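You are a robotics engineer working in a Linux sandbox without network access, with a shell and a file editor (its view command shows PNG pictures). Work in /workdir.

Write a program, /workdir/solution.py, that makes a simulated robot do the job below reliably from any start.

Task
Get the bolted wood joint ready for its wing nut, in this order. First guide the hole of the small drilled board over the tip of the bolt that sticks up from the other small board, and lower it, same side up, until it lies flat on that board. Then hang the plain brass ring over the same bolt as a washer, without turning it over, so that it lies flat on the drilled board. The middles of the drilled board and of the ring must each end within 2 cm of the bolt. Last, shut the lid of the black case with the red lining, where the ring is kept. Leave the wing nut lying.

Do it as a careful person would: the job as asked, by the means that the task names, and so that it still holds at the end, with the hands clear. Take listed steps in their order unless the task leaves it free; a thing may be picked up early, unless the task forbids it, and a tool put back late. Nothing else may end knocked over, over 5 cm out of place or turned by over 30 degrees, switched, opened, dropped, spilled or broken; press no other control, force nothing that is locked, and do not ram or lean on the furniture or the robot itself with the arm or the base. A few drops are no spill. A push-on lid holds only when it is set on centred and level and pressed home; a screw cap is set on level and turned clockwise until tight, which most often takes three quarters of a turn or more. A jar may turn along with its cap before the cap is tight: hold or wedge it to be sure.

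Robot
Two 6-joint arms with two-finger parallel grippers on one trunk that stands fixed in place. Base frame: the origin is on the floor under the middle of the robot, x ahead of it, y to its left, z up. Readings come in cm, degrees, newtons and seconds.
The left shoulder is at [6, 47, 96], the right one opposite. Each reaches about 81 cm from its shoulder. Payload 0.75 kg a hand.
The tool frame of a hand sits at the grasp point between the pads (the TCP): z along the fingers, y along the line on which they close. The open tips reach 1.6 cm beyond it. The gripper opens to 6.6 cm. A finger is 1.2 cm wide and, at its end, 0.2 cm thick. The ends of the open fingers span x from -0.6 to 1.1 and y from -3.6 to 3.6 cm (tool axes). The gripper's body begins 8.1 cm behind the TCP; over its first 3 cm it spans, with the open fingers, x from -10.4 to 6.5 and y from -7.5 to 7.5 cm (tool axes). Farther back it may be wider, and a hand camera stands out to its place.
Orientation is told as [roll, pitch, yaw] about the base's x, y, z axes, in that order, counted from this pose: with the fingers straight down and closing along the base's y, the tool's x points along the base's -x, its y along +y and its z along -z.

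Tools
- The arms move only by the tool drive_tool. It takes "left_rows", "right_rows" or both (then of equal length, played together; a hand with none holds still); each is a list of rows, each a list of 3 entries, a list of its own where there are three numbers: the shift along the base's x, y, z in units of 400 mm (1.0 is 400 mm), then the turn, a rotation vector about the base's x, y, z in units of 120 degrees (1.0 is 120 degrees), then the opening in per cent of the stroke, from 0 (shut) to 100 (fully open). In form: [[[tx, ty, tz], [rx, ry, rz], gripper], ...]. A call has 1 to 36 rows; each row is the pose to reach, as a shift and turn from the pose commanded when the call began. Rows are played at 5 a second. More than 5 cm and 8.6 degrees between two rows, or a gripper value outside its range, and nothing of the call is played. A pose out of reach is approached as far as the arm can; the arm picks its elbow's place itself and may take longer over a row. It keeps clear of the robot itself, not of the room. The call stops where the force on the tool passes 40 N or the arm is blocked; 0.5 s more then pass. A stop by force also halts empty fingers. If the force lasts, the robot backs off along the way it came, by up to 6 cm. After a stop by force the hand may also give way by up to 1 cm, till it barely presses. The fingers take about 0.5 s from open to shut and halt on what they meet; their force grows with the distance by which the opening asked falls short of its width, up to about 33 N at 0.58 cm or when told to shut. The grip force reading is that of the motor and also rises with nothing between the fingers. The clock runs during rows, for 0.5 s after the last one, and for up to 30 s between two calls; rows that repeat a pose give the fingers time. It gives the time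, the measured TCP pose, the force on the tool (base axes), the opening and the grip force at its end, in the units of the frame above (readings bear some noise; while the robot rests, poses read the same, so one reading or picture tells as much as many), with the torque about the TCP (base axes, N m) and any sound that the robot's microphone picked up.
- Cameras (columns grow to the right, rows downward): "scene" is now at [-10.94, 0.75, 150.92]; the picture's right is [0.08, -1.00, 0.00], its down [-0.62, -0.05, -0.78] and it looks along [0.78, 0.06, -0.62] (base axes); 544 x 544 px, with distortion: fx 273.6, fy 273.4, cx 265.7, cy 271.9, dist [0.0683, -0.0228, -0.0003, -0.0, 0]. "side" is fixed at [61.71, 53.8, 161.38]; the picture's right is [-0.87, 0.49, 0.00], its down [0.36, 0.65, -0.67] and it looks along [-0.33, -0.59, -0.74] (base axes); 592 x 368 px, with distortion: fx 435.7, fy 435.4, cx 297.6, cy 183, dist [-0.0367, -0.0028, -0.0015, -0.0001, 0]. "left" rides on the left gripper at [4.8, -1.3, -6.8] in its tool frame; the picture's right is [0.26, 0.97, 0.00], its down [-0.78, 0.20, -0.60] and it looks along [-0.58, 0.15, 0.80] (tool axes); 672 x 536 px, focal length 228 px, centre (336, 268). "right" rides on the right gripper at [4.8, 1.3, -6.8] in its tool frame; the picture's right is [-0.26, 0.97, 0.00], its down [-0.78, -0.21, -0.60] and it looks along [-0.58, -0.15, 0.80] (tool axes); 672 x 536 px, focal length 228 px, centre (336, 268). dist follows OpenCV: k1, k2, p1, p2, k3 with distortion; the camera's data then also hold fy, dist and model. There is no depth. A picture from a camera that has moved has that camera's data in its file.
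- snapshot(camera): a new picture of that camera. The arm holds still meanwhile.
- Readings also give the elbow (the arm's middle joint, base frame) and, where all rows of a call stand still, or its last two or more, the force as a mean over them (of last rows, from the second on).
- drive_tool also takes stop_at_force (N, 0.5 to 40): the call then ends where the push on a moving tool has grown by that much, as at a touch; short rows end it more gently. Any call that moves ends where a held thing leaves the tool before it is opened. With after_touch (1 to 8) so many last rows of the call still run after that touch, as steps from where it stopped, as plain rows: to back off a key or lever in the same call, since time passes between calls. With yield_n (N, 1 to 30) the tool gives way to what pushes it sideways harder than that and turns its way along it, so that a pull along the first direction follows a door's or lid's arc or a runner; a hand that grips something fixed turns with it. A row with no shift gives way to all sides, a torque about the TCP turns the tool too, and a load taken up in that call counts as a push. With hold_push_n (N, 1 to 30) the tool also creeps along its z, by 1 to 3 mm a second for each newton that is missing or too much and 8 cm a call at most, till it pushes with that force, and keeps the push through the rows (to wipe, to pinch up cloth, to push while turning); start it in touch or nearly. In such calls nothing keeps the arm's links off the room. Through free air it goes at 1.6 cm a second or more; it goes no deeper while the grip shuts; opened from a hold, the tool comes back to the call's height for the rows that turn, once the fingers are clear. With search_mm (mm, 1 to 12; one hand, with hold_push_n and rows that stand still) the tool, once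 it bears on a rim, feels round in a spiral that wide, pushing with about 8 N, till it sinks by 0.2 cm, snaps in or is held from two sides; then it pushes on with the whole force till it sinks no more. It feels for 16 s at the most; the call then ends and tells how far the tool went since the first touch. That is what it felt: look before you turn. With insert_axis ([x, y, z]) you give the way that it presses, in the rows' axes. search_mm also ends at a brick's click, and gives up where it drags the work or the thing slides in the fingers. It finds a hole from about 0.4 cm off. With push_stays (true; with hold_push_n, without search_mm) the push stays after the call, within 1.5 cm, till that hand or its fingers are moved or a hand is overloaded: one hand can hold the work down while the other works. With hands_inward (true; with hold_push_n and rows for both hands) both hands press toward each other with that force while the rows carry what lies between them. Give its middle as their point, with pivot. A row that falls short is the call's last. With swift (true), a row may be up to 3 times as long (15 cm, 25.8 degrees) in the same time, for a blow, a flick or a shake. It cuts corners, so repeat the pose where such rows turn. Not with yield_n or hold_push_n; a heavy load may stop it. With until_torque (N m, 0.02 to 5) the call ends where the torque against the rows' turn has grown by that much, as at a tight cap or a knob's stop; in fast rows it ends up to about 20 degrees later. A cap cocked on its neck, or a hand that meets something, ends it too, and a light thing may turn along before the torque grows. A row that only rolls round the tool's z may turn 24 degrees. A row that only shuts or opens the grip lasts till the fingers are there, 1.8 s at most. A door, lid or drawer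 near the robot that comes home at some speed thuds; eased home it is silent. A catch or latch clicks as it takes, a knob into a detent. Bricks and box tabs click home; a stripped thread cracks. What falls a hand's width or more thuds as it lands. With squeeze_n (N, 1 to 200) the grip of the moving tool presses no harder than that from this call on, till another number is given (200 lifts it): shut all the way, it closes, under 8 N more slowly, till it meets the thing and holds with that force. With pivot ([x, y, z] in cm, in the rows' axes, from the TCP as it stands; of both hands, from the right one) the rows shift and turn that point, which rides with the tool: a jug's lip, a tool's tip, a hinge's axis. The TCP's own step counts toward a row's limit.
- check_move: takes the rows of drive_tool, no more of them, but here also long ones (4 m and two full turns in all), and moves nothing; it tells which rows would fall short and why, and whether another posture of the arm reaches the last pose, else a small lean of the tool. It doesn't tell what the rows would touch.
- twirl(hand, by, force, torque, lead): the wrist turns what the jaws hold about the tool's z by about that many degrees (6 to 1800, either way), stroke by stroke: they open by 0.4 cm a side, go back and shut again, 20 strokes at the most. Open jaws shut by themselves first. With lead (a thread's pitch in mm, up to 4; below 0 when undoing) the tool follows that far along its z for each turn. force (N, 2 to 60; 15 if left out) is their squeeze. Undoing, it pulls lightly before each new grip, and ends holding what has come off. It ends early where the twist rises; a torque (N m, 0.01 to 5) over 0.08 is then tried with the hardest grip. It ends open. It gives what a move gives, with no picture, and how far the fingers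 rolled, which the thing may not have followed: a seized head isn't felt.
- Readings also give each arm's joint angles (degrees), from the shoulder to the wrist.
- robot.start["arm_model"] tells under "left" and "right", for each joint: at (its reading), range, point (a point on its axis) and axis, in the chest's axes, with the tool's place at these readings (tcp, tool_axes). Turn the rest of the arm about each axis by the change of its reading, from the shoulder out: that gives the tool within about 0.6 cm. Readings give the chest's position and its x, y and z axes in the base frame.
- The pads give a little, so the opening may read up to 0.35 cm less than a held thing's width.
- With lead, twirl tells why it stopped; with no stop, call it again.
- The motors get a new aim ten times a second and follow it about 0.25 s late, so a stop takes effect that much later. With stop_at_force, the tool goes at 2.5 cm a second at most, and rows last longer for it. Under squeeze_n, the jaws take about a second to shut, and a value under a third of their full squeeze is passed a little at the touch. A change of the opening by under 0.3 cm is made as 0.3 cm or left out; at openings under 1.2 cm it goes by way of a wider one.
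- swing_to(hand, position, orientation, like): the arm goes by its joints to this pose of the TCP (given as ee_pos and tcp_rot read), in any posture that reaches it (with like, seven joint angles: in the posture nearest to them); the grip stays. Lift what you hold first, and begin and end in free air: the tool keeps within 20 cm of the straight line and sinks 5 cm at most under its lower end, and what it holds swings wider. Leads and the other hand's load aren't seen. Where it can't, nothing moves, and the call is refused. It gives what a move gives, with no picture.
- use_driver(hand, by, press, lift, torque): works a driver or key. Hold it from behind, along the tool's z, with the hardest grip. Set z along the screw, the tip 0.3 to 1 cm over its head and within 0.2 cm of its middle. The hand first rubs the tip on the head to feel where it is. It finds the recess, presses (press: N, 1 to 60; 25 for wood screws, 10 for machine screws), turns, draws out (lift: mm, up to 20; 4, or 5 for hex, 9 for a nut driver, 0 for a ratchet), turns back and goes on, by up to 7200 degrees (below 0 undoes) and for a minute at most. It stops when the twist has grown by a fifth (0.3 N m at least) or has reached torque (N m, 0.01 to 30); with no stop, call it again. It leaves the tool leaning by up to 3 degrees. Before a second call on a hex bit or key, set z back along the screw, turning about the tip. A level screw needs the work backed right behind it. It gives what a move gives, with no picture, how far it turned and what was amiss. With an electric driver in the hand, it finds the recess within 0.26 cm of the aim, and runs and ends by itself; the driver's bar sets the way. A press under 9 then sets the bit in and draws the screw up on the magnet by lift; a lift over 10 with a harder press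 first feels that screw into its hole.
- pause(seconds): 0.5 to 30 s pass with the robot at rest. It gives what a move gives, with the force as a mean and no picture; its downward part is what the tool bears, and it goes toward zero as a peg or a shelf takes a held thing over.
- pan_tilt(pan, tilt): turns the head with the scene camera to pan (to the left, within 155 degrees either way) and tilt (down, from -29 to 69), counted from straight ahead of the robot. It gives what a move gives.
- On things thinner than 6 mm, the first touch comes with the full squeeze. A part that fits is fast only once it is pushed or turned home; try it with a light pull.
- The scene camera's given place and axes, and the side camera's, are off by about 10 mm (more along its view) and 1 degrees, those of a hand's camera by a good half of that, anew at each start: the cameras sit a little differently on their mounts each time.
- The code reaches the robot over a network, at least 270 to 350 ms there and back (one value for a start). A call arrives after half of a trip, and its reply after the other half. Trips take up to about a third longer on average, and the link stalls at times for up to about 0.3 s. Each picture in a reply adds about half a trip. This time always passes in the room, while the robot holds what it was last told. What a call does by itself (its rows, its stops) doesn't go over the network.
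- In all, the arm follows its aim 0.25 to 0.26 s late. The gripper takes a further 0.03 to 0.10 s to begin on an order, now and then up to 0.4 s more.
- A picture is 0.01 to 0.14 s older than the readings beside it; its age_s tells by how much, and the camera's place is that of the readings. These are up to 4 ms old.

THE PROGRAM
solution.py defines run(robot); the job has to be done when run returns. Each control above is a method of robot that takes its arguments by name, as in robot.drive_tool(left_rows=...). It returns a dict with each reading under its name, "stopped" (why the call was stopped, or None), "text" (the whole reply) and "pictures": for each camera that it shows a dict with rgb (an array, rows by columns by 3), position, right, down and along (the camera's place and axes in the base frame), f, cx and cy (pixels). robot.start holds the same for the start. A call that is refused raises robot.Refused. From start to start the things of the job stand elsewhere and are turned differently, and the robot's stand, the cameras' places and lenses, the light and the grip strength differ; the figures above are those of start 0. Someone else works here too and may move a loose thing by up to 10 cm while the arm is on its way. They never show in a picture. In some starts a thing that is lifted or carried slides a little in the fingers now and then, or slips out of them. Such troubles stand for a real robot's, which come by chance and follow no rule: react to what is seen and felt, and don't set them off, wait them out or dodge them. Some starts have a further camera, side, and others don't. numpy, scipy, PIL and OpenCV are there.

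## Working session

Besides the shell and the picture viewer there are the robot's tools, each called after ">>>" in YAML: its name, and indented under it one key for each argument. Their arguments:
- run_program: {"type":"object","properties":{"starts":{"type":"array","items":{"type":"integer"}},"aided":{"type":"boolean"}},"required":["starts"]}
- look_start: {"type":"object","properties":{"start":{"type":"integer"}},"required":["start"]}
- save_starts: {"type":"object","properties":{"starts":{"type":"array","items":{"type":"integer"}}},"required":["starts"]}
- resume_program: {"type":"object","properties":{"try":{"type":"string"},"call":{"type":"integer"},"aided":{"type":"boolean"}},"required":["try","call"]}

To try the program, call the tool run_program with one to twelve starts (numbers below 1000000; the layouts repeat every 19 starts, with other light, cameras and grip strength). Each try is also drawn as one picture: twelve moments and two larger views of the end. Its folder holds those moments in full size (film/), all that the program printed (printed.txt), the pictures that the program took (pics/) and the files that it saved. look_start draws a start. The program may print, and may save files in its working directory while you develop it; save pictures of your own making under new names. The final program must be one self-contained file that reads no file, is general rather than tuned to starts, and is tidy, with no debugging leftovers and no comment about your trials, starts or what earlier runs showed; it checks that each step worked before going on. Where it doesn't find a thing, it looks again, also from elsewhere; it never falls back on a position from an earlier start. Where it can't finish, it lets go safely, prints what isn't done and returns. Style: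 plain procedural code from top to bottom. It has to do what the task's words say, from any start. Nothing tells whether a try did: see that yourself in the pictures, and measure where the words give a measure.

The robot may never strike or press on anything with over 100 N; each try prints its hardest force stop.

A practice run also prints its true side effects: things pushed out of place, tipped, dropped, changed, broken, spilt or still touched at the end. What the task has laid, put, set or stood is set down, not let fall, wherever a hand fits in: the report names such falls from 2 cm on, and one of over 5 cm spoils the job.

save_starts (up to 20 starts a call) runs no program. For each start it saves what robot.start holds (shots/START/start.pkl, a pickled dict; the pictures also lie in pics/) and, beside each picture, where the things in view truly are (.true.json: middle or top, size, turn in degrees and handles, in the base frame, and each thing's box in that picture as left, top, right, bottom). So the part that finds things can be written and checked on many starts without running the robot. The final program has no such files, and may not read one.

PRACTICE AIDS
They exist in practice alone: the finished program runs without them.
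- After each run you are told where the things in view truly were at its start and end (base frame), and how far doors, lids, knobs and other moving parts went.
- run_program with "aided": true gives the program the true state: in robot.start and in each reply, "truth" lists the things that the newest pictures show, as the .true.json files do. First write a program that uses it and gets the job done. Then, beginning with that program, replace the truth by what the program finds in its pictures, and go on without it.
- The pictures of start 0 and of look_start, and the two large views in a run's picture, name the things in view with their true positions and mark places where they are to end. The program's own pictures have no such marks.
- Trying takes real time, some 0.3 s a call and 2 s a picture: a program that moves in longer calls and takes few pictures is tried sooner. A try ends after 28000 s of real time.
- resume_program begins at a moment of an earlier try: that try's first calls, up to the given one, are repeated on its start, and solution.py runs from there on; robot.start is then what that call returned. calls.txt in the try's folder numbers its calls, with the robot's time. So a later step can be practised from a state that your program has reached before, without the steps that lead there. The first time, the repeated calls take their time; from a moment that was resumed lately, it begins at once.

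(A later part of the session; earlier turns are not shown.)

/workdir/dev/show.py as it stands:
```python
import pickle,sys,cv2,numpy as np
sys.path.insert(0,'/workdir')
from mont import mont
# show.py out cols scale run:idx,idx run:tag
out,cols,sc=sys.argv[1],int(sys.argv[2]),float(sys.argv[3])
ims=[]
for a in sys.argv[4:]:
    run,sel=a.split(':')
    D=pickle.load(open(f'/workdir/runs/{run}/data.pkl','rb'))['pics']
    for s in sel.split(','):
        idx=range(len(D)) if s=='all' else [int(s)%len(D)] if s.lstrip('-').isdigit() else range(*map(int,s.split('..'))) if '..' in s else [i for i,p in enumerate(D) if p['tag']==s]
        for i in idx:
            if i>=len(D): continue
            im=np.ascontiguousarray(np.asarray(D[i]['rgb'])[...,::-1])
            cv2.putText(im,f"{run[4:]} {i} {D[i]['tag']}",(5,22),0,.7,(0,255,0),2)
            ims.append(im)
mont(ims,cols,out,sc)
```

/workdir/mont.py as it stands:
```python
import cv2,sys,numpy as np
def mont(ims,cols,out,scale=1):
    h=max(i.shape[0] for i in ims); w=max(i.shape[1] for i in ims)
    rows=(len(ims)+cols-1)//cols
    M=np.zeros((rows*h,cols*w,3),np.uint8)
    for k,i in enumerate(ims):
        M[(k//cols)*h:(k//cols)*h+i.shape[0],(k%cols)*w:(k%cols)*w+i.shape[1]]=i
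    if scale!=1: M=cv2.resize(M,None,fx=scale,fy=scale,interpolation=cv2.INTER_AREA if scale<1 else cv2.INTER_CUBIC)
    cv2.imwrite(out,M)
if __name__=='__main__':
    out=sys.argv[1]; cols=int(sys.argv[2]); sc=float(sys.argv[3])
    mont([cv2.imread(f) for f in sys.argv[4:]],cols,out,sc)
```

>>> run_program:
  starts: [1,2,4,6,7,8,15,17]
  aided: true

```text
start 1: the program ran to its end; ended at 50 s after 32 calls; force stops 0; side effects: none; picture: runs/005_start1/film.png
truly, at the start (base frame, cm): drilled board middle [44.2, 20.6, 80.9], turned -90.0 degrees; board with bolt middle [49.9, 4.2, 83.1], turned -50.0 degrees; brass ring middle [42.9, -15.3, 85.4], turned -90.0 degrees; red-lined case lid middle [57.7, -20.4, 92.2], turned to 104.0 degrees (shut 0.0, open 104.0); cleaner spray trigger middle [46.7, -35.1, 102.6], turned to -0.0 degrees (shut 0.0, open 22.0); weed control spray trigger middle [55.9, -34.5, 102.6], turned to -0.0 degrees (shut 0.0, open 22.0); cleaner spray bottle middle [44.3, -37.8, 93.5], turned -132.0 degrees; buffing pad middle [42.9, -15.3, 82.9], turned -90.0 degrees; weed control spray bottle middle [53.5, -37.2, 93.5], turned -132.0 degrees; red-lined case middle [47.0, -19.8, 82.5], turned -93.0 degrees; coiled black cable middle [48.8, -23.4, 81.6]; glue bottle cap middle [35.8, -53.3, 91.1], turned -150.0 degrees; glue bottle middle [35.8, -53.3, 86.2], turned -150.0 degrees; putty tin middle [46.3, -58.5, 90.8], turned -150.0 degrees; smoked plastic case lid middle [74.9, -17.1, 104.3], turned to -0.0 degrees (shut 0.0, open 100.0); steel rod middle [50.3, -61.2, 97.2], turned 2.0 degrees
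truly, at the end (base frame, cm): drilled board middle [48.5, 17.1, 80.9], turned -89.0 degrees; board with bolt middle [49.9, 4.2, 83.1], turned -50.0 degrees; brass ring middle [42.9, -15.3, 85.4], turned -90.0 degrees; red-lined case lid middle [57.7, -20.4, 92.2], turned to 104.0 degrees (shut 0.0, open 104.0); buffing pad middle [42.9, -15.3, 82.9], turned -90.0 degrees; red-lined case middle [47.0, -19.8, 82.5], turned -93.0 degrees; coiled black cable middle [48.8, -23.4, 81.6]; cleaner spray bottle middle [44.3, -37.8, 93.5], turned -132.0 degrees; cleaner spray trigger middle [46.7, -35.1, 102.6], turned to -0.0 degrees (shut 0.0, open 22.0); weed control spray bottle middle [53.5, -37.2, 93.5], turned -132.0 degrees; weed control spray trigger middle [55.9, -34.5, 102.6], turned to -0.0 degrees (shut 0.0, open 22.0); wing nut middle [62.0, 8.0, 81.0], turned -90.0 degrees; parts organiser lid middle [75.3, -16.8, 87.8], turned to -0.0 degrees (shut 0.0, open 92.0); parts organiser middle [75.3, -16.8, 83.4], turned -90.0 degrees; smoked plastic case middle [75.0, -17.1, 101.0], turned -90.0 degrees; tape roll middle [75.5, -27.5, 90.2], turned -90.0 degrees
truly, parts that move: red-lined case lid turns from 0 (shut) to 104 (open) degrees: 104 at the start, 104 to 104 on the way, 104 at the end; cleaner spray trigger turns from 0 (shut) to 22 (open) degrees: -0 at the start, -0 to -0 on the way, -0 at the end; weed control spray trigger turns from 0 (shut) to 22 (open) degrees: -0 at the start, -0 to -0 on the way, -0 at the end; smoked plastic case lid turns from 0 (shut) to 100 (open) degrees: -0 at the start, -0 to -0 on the way, -0 at the end; pliers handle turns from 0 (shut) to 30 (open) degrees: 0 at the start, 0 to 0 on the way, 0 at the end; oilstone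 box lid turns from 0 (shut) to 108 (open) degrees: 108 at the start, 108 to 108 on the way, 108 at the end; parts organiser lid turns from 0 (shut) to 92 (open) degrees: -0 at the start, -0 to -0 on the way, -0 at the end
72.39417241739837 44.806008777822875
[  65.   34.   68.  -21.   37. -151.]
[  63.   48.   52.  -17.   38. -155.]
[  63.   56.   42.  -18.   39. -155.]

start 2: the program ran to its end; ended at 48 s after 32 calls; force stops 0; side effects: none; picture: runs/005_start2/film.png
truly, at the start (base frame, cm): drilled board middle [42.2, 16.3, 80.9], turned -90.0 degrees; board with bolt middle [39.2, 4.8, 83.1], turned 30.0 degrees; brass ring middle [37.9, -15.3, 85.4], turned -90.0 degrees; red-lined case lid middle [52.7, -20.4, 92.2], turned to 104.0 degrees (shut 0.0, open 104.0); cleaner spray trigger middle [41.7, -35.1, 102.6], turned to -0.0 degrees (shut 0.0, open 22.0); weed control spray trigger middle [50.9, -34.5, 102.6], turned to -0.0 degrees (shut 0.0, open 22.0); cleaner spray bottle middle [39.3, -37.8, 93.5], turned -132.0 degrees; weed control spray bottle middle [48.5, -37.2, 93.5], turned -132.0 degrees; buffing pad middle [37.9, -15.3, 82.9], turned -90.0 degrees; coiled black cable middle [43.8, -23.4, 81.6]; red-lined case middle [42.0, -19.8, 82.5], turned -93.0 degrees; glue bottle cap middle [30.8, -53.3, 91.1], turned -150.0 degrees; smoked plastic case lid middle [69.9, -17.1, 104.3], turned to -0.0 degrees (shut 0.0, open 100.0); smoked plastic case middle [70.0, -17.1, 101.0], turned -90.0 degrees; glue bottle middle [30.8, -53.3, 86.2], turned -150.0 degrees; 50 mm bolt middle [59.9, -21.6, 80.9], turned -75.0 degrees
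truly, at the end (base frame, cm): drilled board middle [48.1, 15.0, 80.9], turned -90.0 degrees; board with bolt middle [39.2, 4.8, 83.1], turned 30.0 degrees; brass ring middle [37.9, -15.3, 85.4], turned -90.0 degrees; red-lined case lid middle [52.7, -20.4, 92.2], turned to 104.0 degrees (shut 0.0, open 104.0); buffing pad middle [37.9, -15.3, 82.9], turned -90.0 degrees; red-lined case middle [42.0, -19.8, 82.5], turned -93.0 degrees; coiled black cable middle [43.8, -23.4, 81.6]; cleaner spray bottle middle [39.3, -37.8, 93.5], turned -132.0 degrees; cleaner spray trigger middle [41.7, -35.1, 102.6], turned to -0.0 degrees (shut 0.0, open 22.0); 50 mm bolt middle [59.9, -21.6, 80.9], turned -75.0 degrees; weed control spray bottle middle [48.5, -37.2, 93.5], turned -132.0 degrees; weed control spray trigger middle [50.9, -34.5, 102.6], turned to -0.0 degrees (shut 0.0, open 22.0); 40 mm bolt middle [63.1, -11.7, 80.9], turned -115.0 degrees; 50 mm bolt middle [62.9, -21.4, 80.9], turned -115.0 degrees; 30 mm bolt middle [63.3, -1.9, 80.9], turned -115.0 degrees; wing nut middle [57.0, 8.0, 81.0], turned -90.0 degrees
truly, parts that move: red-lined case lid turns from 0 (shut) to 104 (open) degrees: 104 at the start, 104 to 104 on the way, 104 at the end; cleaner spray trigger turns from 0 (shut) to 22 (open) degrees: -0 at the start, -0 to -0 on the way, -0 at the end; weed control spray trigger turns from 0 (shut) to 22 (open) degrees: -0 at the start, -0 to -0 on the way, -0 at the end; smoked plastic case lid turns from 0 (shut) to 100 (open) degrees: -0 at the start, -0 to -0 on the way, -0 at the end; pliers handle turns from 0 (shut) to 30 (open) degrees: 0 at the start, 0 to 0 on the way, 0 at the end
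69.99214241613126 35.77523974606414
[  68.   33.   66.  -14.   48. -157.]
[  66.   47.   49.  -12.   50. -160.]
[  66.   55.   41.  -11.   50. -161.]

start 4: the program ran to its end; ended at 48 s after 32 calls; force stops 0; side effects: none; picture: runs/005_start4/film.png
truly, at the start (base frame, cm): drilled board middle [41.4, 21.0, 80.9], turned -90.0 degrees; board with bolt middle [39.1, 6.2, 83.1], turned -84.0 degrees; brass ring middle [37.9, -15.3, 85.4], turned -90.0 degrees; red-lined case lid middle [52.7, -20.4, 92.2], turned to 104.0 degrees (shut 0.0, open 104.0); cleaner spray trigger middle [41.7, -35.1, 102.6], turned to -0.0 degrees (shut 0.0, open 22.0); weed control spray trigger middle [50.9, -34.5, 102.6], turned to -0.0 degrees (shut 0.0, open 22.0); cleaner spray bottle middle [39.3, -37.8, 93.5], turned -132.0 degrees; weed control spray bottle middle [48.5, -37.2, 93.5], turned -132.0 degrees; buffing pad middle [37.9, -15.3, 82.9], turned -90.0 degrees; coiled black cable middle [43.8, -23.4, 81.6]; red-lined case middle [42.0, -19.8, 82.5], turned -93.0 degrees; glue bottle cap middle [30.8, -53.3, 91.1], turned -150.0 degrees; smoked plastic case lid middle [69.9, -17.1, 104.3], turned to -0.0 degrees (shut 0.0, open 100.0); glue bottle middle [30.8, -53.3, 86.2], turned -150.0 degrees; smoked plastic case middle [70.0, -17.1, 101.0], turned -90.0 degrees; putty tin middle [41.3, -58.5, 90.8], turned -150.0 degrees
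truly, at the end (base frame, cm): drilled board middle [41.4, 21.0, 80.9], turned -90.0 degrees; board with bolt middle [39.1, 6.2, 83.1], turned -84.0 degrees; brass ring middle [37.9, -15.3, 85.4], turned -90.0 degrees; red-lined case lid middle [52.7, -20.4, 92.2], turned to 104.0 degrees (shut 0.0, open 104.0); buffing pad middle [37.9, -15.3, 82.9], turned -90.0 degrees; red-lined case middle [42.0, -19.8, 82.5], turned -93.0 degrees; coiled black cable middle [43.8, -23.4, 81.6]; cleaner spray bottle middle [39.3, -37.8, 93.5], turned -132.0 degrees; cleaner spray trigger middle [41.7, -35.1, 102.6], turned to -0.0 degrees (shut 0.0, open 22.0); weed control spray bottle middle [48.5, -37.2, 93.5], turned -132.0 degrees; weed control spray trigger middle [50.9, -34.5, 102.6], turned to -0.0 degrees (shut 0.0, open 22.0); wing nut middle [57.0, 8.0, 81.0], turned -90.0 degrees; parts organiser lid middle [70.3, -16.8, 87.8], turned to -0.0 degrees (shut 0.0, open 92.0); parts organiser middle [70.3, -16.8, 83.4], turned -90.0 degrees; smoked plastic case middle [70.0, -17.1, 101.0], turned -90.0 degrees; glue bottle cap middle [30.8, -53.3, 91.1], turned -150.0 degrees
truly, parts that move: red-lined case lid turns from 0 (shut) to 104 (open) degrees: 104 at the start, 104 to 104 on the way, 104 at the end; cleaner spray trigger turns from 0 (shut) to 22 (open) degrees: -0 at the start, -0 to -0 on the way, -0 at the end; weed control spray trigger turns from 0 (shut) to 22 (open) degrees: -0 at the start, -0 to -0 on the way, -0 at the end; smoked plastic case lid turns from 0 (shut) to 100 (open) degrees: -0 at the start, -0 to -0 on the way, -0 at the end; pliers handle turns from 0 (shut) to 30 (open) degrees: 0 at the start, 0 to 0 on the way, 0 at the end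; parts organiser lid turns from 0 (shut) to 92 (open) degrees: -0 at the start, -0 to -0 on the way, -0 at the end
69.99670063653001 35.79133662206695
[  68.   33.   65.  -13.   48. -158.]
[  66.   47.   50.  -12.   49. -159.]
[  65.   54.   42.  -11.   49. -161.]

start 6: the program ran to its end; ended at 48 s after 32 calls; force stops 0; side effects: none; picture: runs/005_start6/film.png
truly, at the start (base frame, cm): drilled board middle [39.9, 20.4, 80.9], turned -90.0 degrees; board with bolt middle [44.6, 5.7, 83.1], turned -80.0 degrees; brass ring middle [37.9, -15.3, 85.4], turned -90.0 degrees; red-lined case lid middle [52.7, -20.4, 92.2], turned to 104.0 degrees (shut 0.0, open 104.0); cleaner spray trigger middle [41.7, -35.1, 102.6], turned to -0.0 degrees (shut 0.0, open 22.0); weed control spray trigger middle [50.9, -34.5, 102.6], turned to -0.0 degrees (shut 0.0, open 22.0); cleaner spray bottle middle [39.3, -37.8, 93.5], turned -132.0 degrees; buffing pad middle [37.9, -15.3, 82.9], turned -90.0 degrees; red-lined case middle [42.0, -19.8, 82.5], turned -93.0 degrees; weed control spray bottle middle [48.5, -37.2, 93.5], turned -132.0 degrees; coiled black cable middle [43.8, -23.4, 81.6]; glue bottle cap middle [30.8, -53.3, 91.1], turned -150.0 degrees; wing nut middle [57.0, 8.0, 81.0], turned -90.0 degrees; small screwdriver middle [52.7, 26.2, 82.0], turned -2.0 degrees; pliers handle middle [48.7, 28.6, 80.4], turned to 0.0 degrees (shut 0.0, open 30.0); pliers middle [48.5, 30.5, 80.4], turned -12.0 degrees
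truly, at the end (base frame, cm): drilled board middle [46.8, 18.6, 80.9], turned -91.0 degrees; board with bolt middle [44.6, 5.7, 83.1], turned -80.0 degrees; brass ring middle [37.9, -15.3, 85.4], turned -90.0 degrees; red-lined case lid middle [52.7, -20.4, 92.2], turned to 104.0 degrees (shut 0.0, open 104.0); buffing pad middle [37.9, -15.3, 82.9], turned -90.0 degrees; red-lined case middle [42.0, -19.8, 82.5], turned -93.0 degrees; coiled black cable middle [43.8, -23.4, 81.6]; cleaner spray bottle middle [39.3, -37.8, 93.5], turned -132.0 degrees; cleaner spray trigger middle [41.7, -35.1, 102.6], turned to -0.0 degrees (shut 0.0, open 22.0); weed control spray bottle middle [48.5, -37.2, 93.5], turned -132.0 degrees; weed control spray trigger middle [50.9, -34.5, 102.6], turned to -0.0 degrees (shut 0.0, open 22.0); wing nut middle [57.0, 8.0, 81.0], turned -90.0 degrees; parts organiser lid middle [70.3, -16.8, 87.8], turned to -0.0 degrees (shut 0.0, open 92.0); parts organiser middle [70.3, -16.8, 83.4], turned -90.0 degrees; smoked plastic case middle [70.0, -17.1, 101.0], turned -90.0 degrees; tape roll middle [70.5, -27.5, 90.2], turned -90.0 degrees
truly, parts that move: red-lined case lid turns from 0 (shut) to 104 (open) degrees: 104 at the start, 104 to 104 on the way, 104 at the end; cleaner spray trigger turns from 0 (shut) to 22 (open) degrees: -0 at the start, -0 to -0 on the way, -0 at the end; weed control spray trigger turns from 0 (shut) to 22 (open) degrees: -0 at the start, -0 to -0 on the way, -0 at the end; pliers handle turns from 0 (shut) to 30 (open) degrees: 0 at the start, 0 to 0 on the way, 0 at the end; smoked plastic case lid turns from 0 (shut) to 100 (open) degrees: -0 at the start, -0 to -0 on the way, -0 at the end; parts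 organiser lid turns from 0 (shut) to 92 (open) degrees: -0 at the start, -0 to -0 on the way, -0 at the end
69.99214241613126 35.77523974606414
[  67.   33.   65.  -13.   48. -158.]
[  66.   47.   50.  -12.   49. -160.]
[  65.   55.   40.  -10.   50. -161.]

start 7: the program ran to its end; ended at 50 s after 32 calls; force stops 0; side effects: none; picture: runs/005_start7/film.png
truly, at the start (base frame, cm): drilled board middle [39.6, 23.1, 80.9], turned -90.0 degrees; board with bolt middle [44.6, 13.0, 83.1], turned -173.0 degrees; brass ring middle [37.9, -10.3, 85.4], turned -90.0 degrees; red-lined case lid middle [52.7, -15.4, 92.2], turned to 104.0 degrees (shut 0.0, open 104.0); cleaner spray trigger middle [41.7, -30.1, 102.6], turned to -0.0 degrees (shut 0.0, open 22.0); weed control spray trigger middle [50.9, -29.5, 102.6], turned to -0.0 degrees (shut 0.0, open 22.0); cleaner spray bottle middle [39.3, -32.8, 93.5], turned -132.0 degrees; buffing pad middle [37.9, -10.3, 82.9], turned -90.0 degrees; weed control spray bottle middle [48.5, -32.2, 93.5], turned -132.0 degrees; red-lined case middle [42.0, -14.8, 82.5], turned -93.0 degrees; coiled black cable middle [43.8, -18.4, 81.6]; glue bottle cap middle [30.8, -48.3, 91.1], turned -150.0 degrees; glue bottle middle [30.8, -48.3, 86.2], turned -150.0 degrees; smoked plastic case lid middle [69.9, -12.1, 104.3], turned to -0.0 degrees (shut 0.0, open 100.0); smoked plastic case middle [70.0, -12.1, 101.0], turned -90.0 degrees; wing nut middle [57.0, 13.0, 81.0], turned -90.0 degrees
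truly, at the end (base frame, cm): drilled board middle [39.6, 23.1, 80.9], turned -90.0 degrees; board with bolt middle [44.6, 13.0, 83.1], turned -173.0 degrees; brass ring middle [37.9, -10.3, 85.4], turned -90.0 degrees; red-lined case lid middle [52.7, -15.4, 92.2], turned to 104.0 degrees (shut 0.0, open 104.0); buffing pad middle [37.9, -10.3, 82.9], turned -90.0 degrees; red-lined case middle [42.0, -14.8, 82.5], turned -93.0 degrees; coiled black cable middle [43.8, -18.4, 81.6]; cleaner spray bottle middle [39.3, -32.8, 93.5], turned -132.0 degrees; cleaner spray trigger middle [41.7, -30.1, 102.6], turned to -0.0 degrees (shut 0.0, open 22.0); weed control spray bottle middle [48.5, -32.2, 93.5], turned -132.0 degrees; weed control spray trigger middle [50.9, -29.5, 102.6], turned to -0.0 degrees (shut 0.0, open 22.0); wing nut middle [57.0, 13.0, 81.0], turned -90.0 degrees; glue bottle cap middle [30.8, -48.3, 91.1], turned -150.0 degrees; parts organiser lid middle [70.3, -11.8, 87.8], turned to -0.0 degrees (shut 0.0, open 92.0); parts organiser middle [70.3, -11.8, 83.4], turned -90.0 degrees; smoked plastic case middle [70.0, -12.1, 101.0], turned -90.0 degrees
truly, parts that move: red-lined case lid turns from 0 (shut) to 104 (open) degrees: 104 at the start, 104 to 104 on the way, 104 at the end; cleaner spray trigger turns from 0 (shut) to 22 (open) degrees: -0 at the start, -0 to -0 on the way, -0 at the end; weed control spray trigger turns from 0 (shut) to 22 (open) degrees: -0 at the start, -0 to -0 on the way, -0 at the end; smoked plastic case lid turns from 0 (shut) to 100 (open) degrees: -0 at the start, -0 to -0 on the way, -0 at the end; pliers handle turns from 0 (shut) to 30 (open) degrees: 0 at the start, 0 to 0 on the way, 0 at the end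; parts organiser lid turns from 0 (shut) to 92 (open) degrees: -0 at the start, -0 to -0 on the way, -0 at the end
65.57251024629149 30
[  65.   27.   74.  -11.   51. -159.]
[  64.   39.   62.   -9.   50. -161.]
[  63.   46.   56.   -9.   49. -161.]

start 8: the program ran to its end; ended at 48 s after 32 calls; force stops 0; side effects: none; picture: runs/005_start8/film.png
truly, at the start (base frame, cm): drilled board middle [43.4, 14.2, 80.9], turned -90.0 degrees; board with bolt middle [47.1, 2.7, 83.1], turned 162.0 degrees; brass ring middle [42.9, -10.3, 85.4], turned -90.0 degrees; red-lined case lid middle [57.7, -15.4, 92.2], turned to 104.0 degrees (shut 0.0, open 104.0); cleaner spray trigger middle [46.7, -30.1, 102.6], turned to -0.0 degrees (shut 0.0, open 22.0); weed control spray trigger middle [55.9, -29.5, 102.6], turned to -0.0 degrees (shut 0.0, open 22.0); cleaner spray bottle middle [44.3, -32.8, 93.5], turned -132.0 degrees; weed control spray bottle middle [53.5, -32.2, 93.5], turned -132.0 degrees; glue bottle cap middle [35.8, -48.3, 91.1], turned -150.0 degrees; buffing pad middle [42.9, -10.3, 82.9], turned -90.0 degrees; coiled black cable middle [48.8, -18.4, 81.6]; red-lined case middle [47.0, -14.8, 82.5], turned -93.0 degrees; glue bottle middle [35.8, -48.3, 86.2], turned -150.0 degrees; putty tin middle [46.3, -53.5, 90.8], turned -150.0 degrees; steel rod middle [50.3, -56.2, 97.2], turned 2.0 degrees; wax tin middle [45.3, -53.5, 85.0], turned -150.0 degrees
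truly, at the end (base frame, cm): drilled board middle [43.4, 14.2, 80.9], turned -90.0 degrees; board with bolt middle [47.1, 2.7, 83.1], turned 162.0 degrees; brass ring middle [42.9, -10.3, 85.4], turned -90.0 degrees; red-lined case lid middle [57.7, -15.4, 92.2], turned to 104.0 degrees (shut 0.0, open 104.0); buffing pad middle [42.9, -10.3, 82.9], turned -90.0 degrees; red-lined case middle [47.0, -14.8, 82.5], turned -93.0 degrees; coiled black cable middle [48.8, -18.4, 81.6]; cleaner spray bottle middle [44.3, -32.8, 93.5], turned -132.0 degrees; cleaner spray trigger middle [46.7, -30.1, 102.6], turned to -0.0 degrees (shut 0.0, open 22.0); weed control spray bottle middle [53.5, -32.2, 93.5], turned -132.0 degrees; weed control spray trigger middle [55.9, -29.5, 102.6], turned to -0.0 degrees (shut 0.0, open 22.0); wing nut middle [62.0, 13.0, 81.0], turned -90.0 degrees; parts organiser lid middle [75.3, -11.8, 87.8], turned to -0.0 degrees (shut 0.0, open 92.0); glue bottle cap middle [35.8, -48.3, 91.1], turned -150.0 degrees; parts organiser middle [75.3, -11.8, 83.4], turned -90.0 degrees; smoked plastic case middle [75.0, -12.1, 101.0], turned -90.0 degrees
truly, parts that move: red-lined case lid turns from 0 (shut) to 104 (open) degrees: 104 at the start, 104 to 104 on the way, 104 at the end; cleaner spray trigger turns from 0 (shut) to 22 (open) degrees: -0 at the start, -0 to -0 on the way, -0 at the end; weed control spray trigger turns from 0 (shut) to 22 (open) degrees: -0 at the start, -0 to -0 on the way, -0 at the end; pliers handle turns from 0 (shut) to 30 (open) degrees: 0 at the start, 0 to 0 on the way, 0 at the end; parts organiser lid turns from 0 (shut) to 92 (open) degrees: -0 at the start, -0 to -0 on the way, -0 at the end; smoked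 plastic case lid turns from 0 (shut) to 100 (open) degrees: -0 at the start, -0 to -0 on the way, -0 at the end
68.1589179785008 30
[  61.   32.   65.  -10.   54. -160.]
[  60.   46.   49.   -9.   56. -162.]
[  59.   53.   41.   -9.   57. -163.]

start 15: the program ran to its end; ended at 51 s after 32 calls; force stops 0; side effects: none; picture: runs/005_start15/film.png
truly, at the start (base frame, cm): drilled board middle [53.3, 19.4, 80.9], turned -90.0 degrees; board with bolt middle [41.2, 5.6, 83.1], turned 93.0 degrees; brass ring middle [37.9, -10.3, 85.4], turned -90.0 degrees; red-lined case lid middle [52.7, -15.4, 92.2], turned to 104.0 degrees (shut 0.0, open 104.0); cleaner spray trigger middle [41.7, -30.1, 102.6], turned to -0.0 degrees (shut 0.0, open 22.0); weed control spray trigger middle [50.9, -29.5, 102.6], turned to -0.0 degrees (shut 0.0, open 22.0); cleaner spray bottle middle [39.3, -32.8, 93.5], turned -132.0 degrees; buffing pad middle [37.9, -10.3, 82.9], turned -90.0 degrees; weed control spray bottle middle [48.5, -32.2, 93.5], turned -132.0 degrees; red-lined case middle [42.0, -14.8, 82.5], turned -93.0 degrees; coiled black cable middle [43.8, -18.4, 81.6]; glue bottle cap middle [30.8, -48.3, 91.1], turned -150.0 degrees; smoked plastic case lid middle [69.9, -12.1, 104.3], turned to -0.0 degrees (shut 0.0, open 100.0); glue bottle middle [30.8, -48.3, 86.2], turned -150.0 degrees; smoked plastic case middle [70.0, -12.1, 101.0], turned -90.0 degrees; 50 mm bolt middle [59.9, -16.6, 80.9], turned -75.0 degrees
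truly, at the end (base frame, cm): drilled board middle [61.1, 19.3, 80.9], turned -89.0 degrees; board with bolt middle [41.2, 5.6, 83.1], turned 93.0 degrees; brass ring middle [37.9, -10.3, 85.4], turned -90.0 degrees; red-lined case lid middle [52.7, -15.4, 92.2], turned to 104.0 degrees (shut 0.0, open 104.0); buffing pad middle [37.9, -10.3, 82.9], turned -90.0 degrees; red-lined case middle [42.0, -14.8, 82.5], turned -93.0 degrees; coiled black cable middle [43.8, -18.4, 81.6]; 40 mm bolt middle [59.7, -6.8, 80.9], turned -75.0 degrees; cleaner spray bottle middle [39.3, -32.8, 93.5], turned -132.0 degrees; 50 mm bolt middle [59.9, -16.6, 80.9], turned -75.0 degrees; cleaner spray trigger middle [41.7, -30.1, 102.6], turned to -0.0 degrees (shut 0.0, open 22.0); weed control spray bottle middle [48.5, -32.2, 93.5], turned -132.0 degrees; 30 mm bolt middle [59.6, 3.0, 80.9], turned -75.0 degrees; 40 mm bolt middle [63.1, -6.7, 80.9], turned -115.0 degrees; 50 mm bolt middle [62.9, -16.4, 80.9], turned -115.0 degrees; weed control spray trigger middle [50.9, -29.5, 102.6], turned to -0.0 degrees (shut 0.0, open 22.0)
truly, parts that move: red-lined case lid turns from 0 (shut) to 104 (open) degrees: 104 at the start, 104 to 104 on the way, 104 at the end; cleaner spray trigger turns from 0 (shut) to 22 (open) degrees: -0 at the start, -0 to -0 on the way, -0 at the end; weed control spray trigger turns from 0 (shut) to 22 (open) degrees: -0 at the start, -0 to -0 on the way, -0 at the end; smoked plastic case lid turns from 0 (shut) to 100 (open) degrees: -0 at the start, -0 to -0 on the way, -0 at the end; pliers handle turns from 0 (shut) to 30 (open) degrees: 0 at the start, 0 to 0 on the way, 0 at the end; oilstone box lid turns from 0 (shut) to 108 (open) degrees: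 108 at the start, 108 to 108 on the way, 108 at the end
65.58998475377167 30
[  65.   27.   74.  -11.   51. -159.]
[  64.   39.   62.  -10.   50. -161.]
[  63.   46.   56.   -9.   50. -162.]

start 17: the program ran to its end; ended at 50 s after 32 calls; force stops 0; side effects: none; picture: runs/005_start17/film.png
truly, at the start (base frame, cm): drilled board middle [45.7, 23.2, 80.9], turned -90.0 degrees; board with bolt middle [51.9, 5.9, 83.1], turned -123.0 degrees; brass ring middle [42.9, -10.3, 85.4], turned -90.0 degrees; red-lined case lid middle [57.7, -15.4, 92.2], turned to 104.0 degrees (shut 0.0, open 104.0); cleaner spray trigger middle [46.7, -30.1, 102.6], turned to -0.0 degrees (shut 0.0, open 22.0); cleaner spray bottle middle [44.3, -32.8, 93.5], turned -132.0 degrees; weed control spray trigger middle [55.9, -29.5, 102.6], turned to -0.0 degrees (shut 0.0, open 22.0); buffing pad middle [42.9, -10.3, 82.9], turned -90.0 degrees; weed control spray bottle middle [53.5, -32.2, 93.5], turned -132.0 degrees; red-lined case middle [47.0, -14.8, 82.5], turned -93.0 degrees; coiled black cable middle [48.8, -18.4, 81.6]; glue bottle cap middle [35.8, -48.3, 91.1], turned -150.0 degrees; glue bottle middle [35.8, -48.3, 86.2], turned -150.0 degrees; putty tin middle [46.3, -53.5, 90.8], turned -150.0 degrees; steel rod middle [50.3, -56.2, 97.2], turned 2.0 degrees; small screwdriver middle [57.7, 31.2, 82.0], turned -2.0 degrees
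truly, at the end (base frame, cm): drilled board middle [45.7, 23.2, 80.9], turned -90.0 degrees; board with bolt middle [51.9, 5.9, 83.1], turned -123.0 degrees; brass ring middle [42.9, -10.3, 85.4], turned -90.0 degrees; red-lined case lid middle [57.7, -15.4, 92.2], turned to 104.0 degrees (shut 0.0, open 104.0); buffing pad middle [42.9, -10.3, 82.9], turned -90.0 degrees; red-lined case middle [47.0, -14.8, 82.5], turned -93.0 degrees; coiled black cable middle [48.8, -18.4, 81.6]; cleaner spray bottle middle [44.3, -32.8, 93.5], turned -132.0 degrees; cleaner spray trigger middle [46.7, -30.1, 102.6], turned to -0.0 degrees (shut 0.0, open 22.0); weed control spray bottle middle [53.5, -32.2, 93.5], turned -132.0 degrees; weed control spray trigger middle [55.9, -29.5, 102.6], turned to -0.0 degrees (shut 0.0, open 22.0); wing nut middle [62.0, 13.0, 81.0], turned -90.0 degrees; parts organiser lid middle [75.3, -11.8, 87.8], turned to -0.0 degrees (shut 0.0, open 92.0); glue bottle cap middle [35.8, -48.3, 91.1], turned -150.0 degrees; parts organiser middle [75.3, -11.8, 83.4], turned -90.0 degrees; smoked plastic case middle [75.0, -12.1, 101.0], turned -90.0 degrees
truly, parts that move: red-lined case lid turns from 0 (shut) to 104 (open) degrees: 104 at the start, 104 to 104 on the way, 104 at the end; cleaner spray trigger turns from 0 (shut) to 22 (open) degrees: -0 at the start, -0 to -0 on the way, -0 at the end; weed control spray trigger turns from 0 (shut) to 22 (open) degrees: -0 at the start, -0 to -0 on the way, -0 at the end; pliers handle turns from 0 (shut) to 30 (open) degrees: 0 at the start, 0 to 0 on the way, 0 at the end; parts organiser lid turns from 0 (shut) to 92 (open) degrees: -0 at the start, -0 to -0 on the way, -0 at the end
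68.16732501719574 30
[  62.   32.   64.  -10.   55. -160.]
[  60.   46.   50.   -9.   55. -162.]
[  60.   53.   42.   -9.   56. -163.]
```

```bash
cd /workdir && python dev/show.py v/a.png 4 .75 005_start1:0,6,7,8 005_start7:0,6,7,8 005_start15:0,3,4,8 005_start17:0,2,5,8
```

```text
(no output)
```

View /workdir/v/a.png

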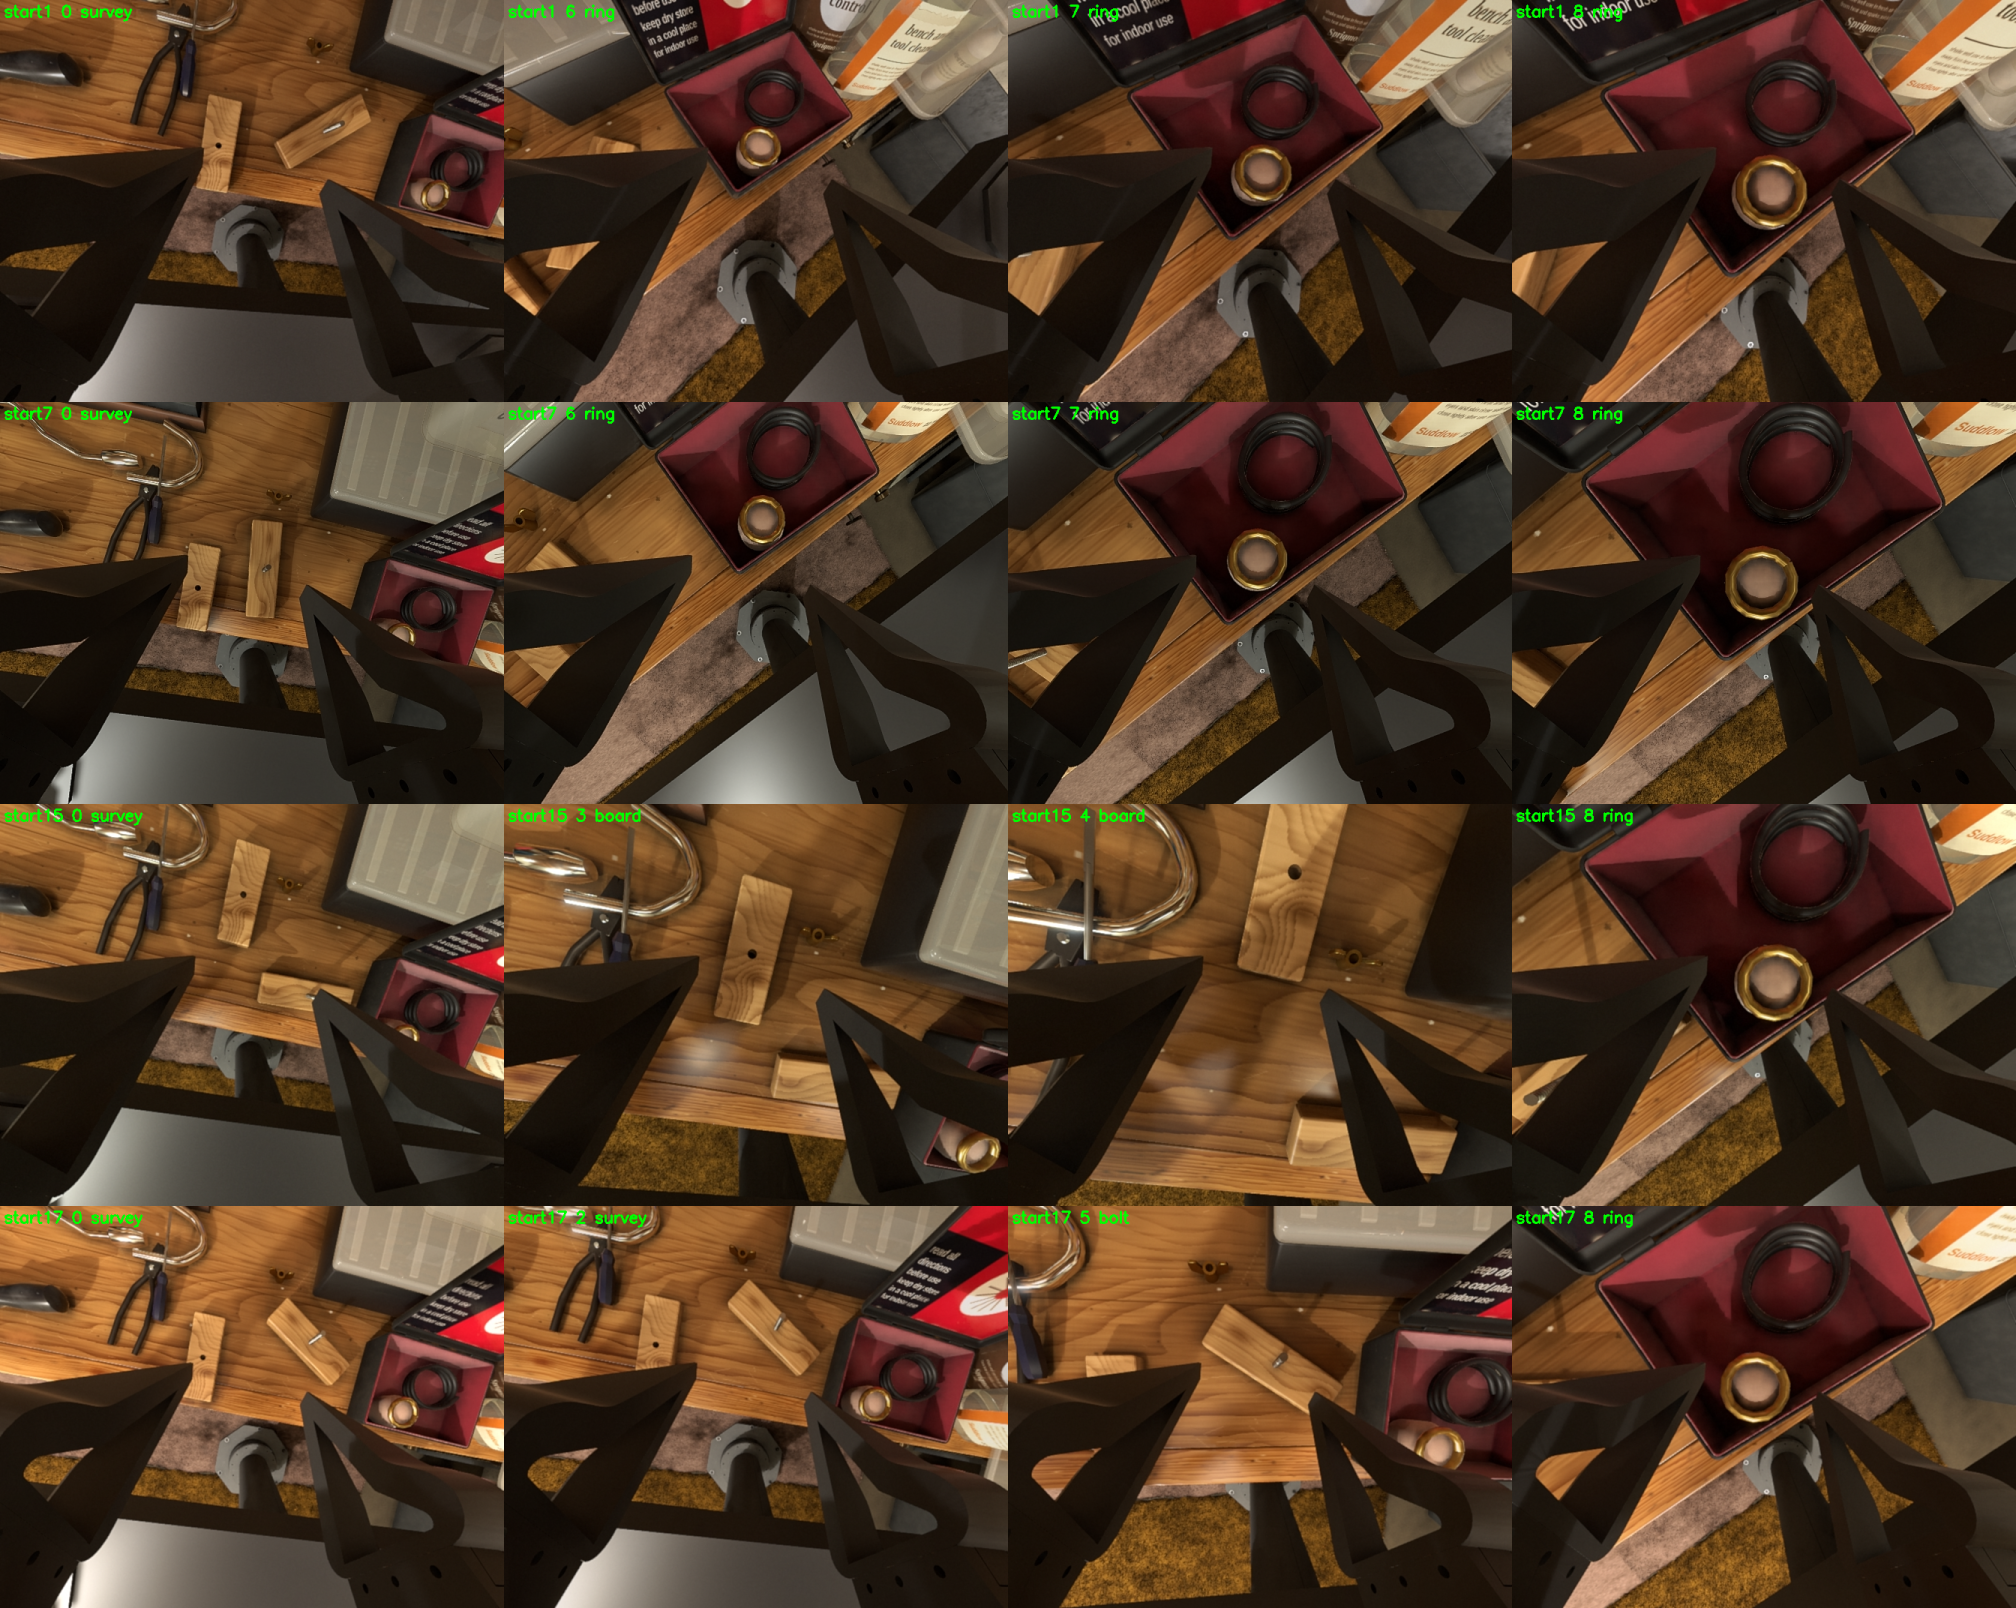

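```bash
cd /workdir && python - <<'E'
import pickle,cv2,numpy as np
from mont import mont
ims=[]
for run,i in (('005_start7',0),('005_start15',3),('005_start17',5),('003_start0',4),('005_start4',1),('003_start3',10)):
    p=pickle.load(open(f'runs/{run}/data.pkl','rb'))['pics'][i]
    rgb=cv2.GaussianBlur(np.asarray(p['rgb']).astype(np.float32),(0,0),1.0)[:360,80:580]+4
    R,G,B=np.moveaxis(np.log(rgb),-1,0)
    wood=(R>np.log(80))&(R-G>.2)&(R-G<.7)&(G-B>.35)&(G-B<1.3)
    m=np.median((G-R)[wood]);mb=np.median((B-G)[wood]); pale=rgb@np.float32([-.42,1,.2])
    print(run,m,mb,np.median(R[wood]))
    g=lambda a,lo,hi:cv2.cvtColor((np.clip((a-lo)/(hi-lo),0,1)*255).astype(np.uint8),8)
    ims+=[rgb[...,::-1].clip(0,255).astype(np.uint8),g(G-R-m,-.1,.3),g((G-R-m)-.35*(B-G-mb),-.1,.2),g(np.log(pale/np.median(pale[wood])),-.6,1)]
mont(ims,4,'v/a.png',.85)
E
```

```text
005_start7 -0.4069867 -0.6967497 4.8111644
005_start15 -0.4139104 -0.6889992 4.78951
005_start17 -0.4601338 -0.69397676 5.0401554
003_start0 -0.49007177 -0.7692009 4.951619
005_start4 -0.4736805 -0.70504475 4.970251
003_start3 -0.41819572 -0.6468215 4.865305<stdin>:12: RuntimeWarning: invalid value encountered in log
<stdin>:11: RuntimeWarning: invalid value encountered in cast
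```

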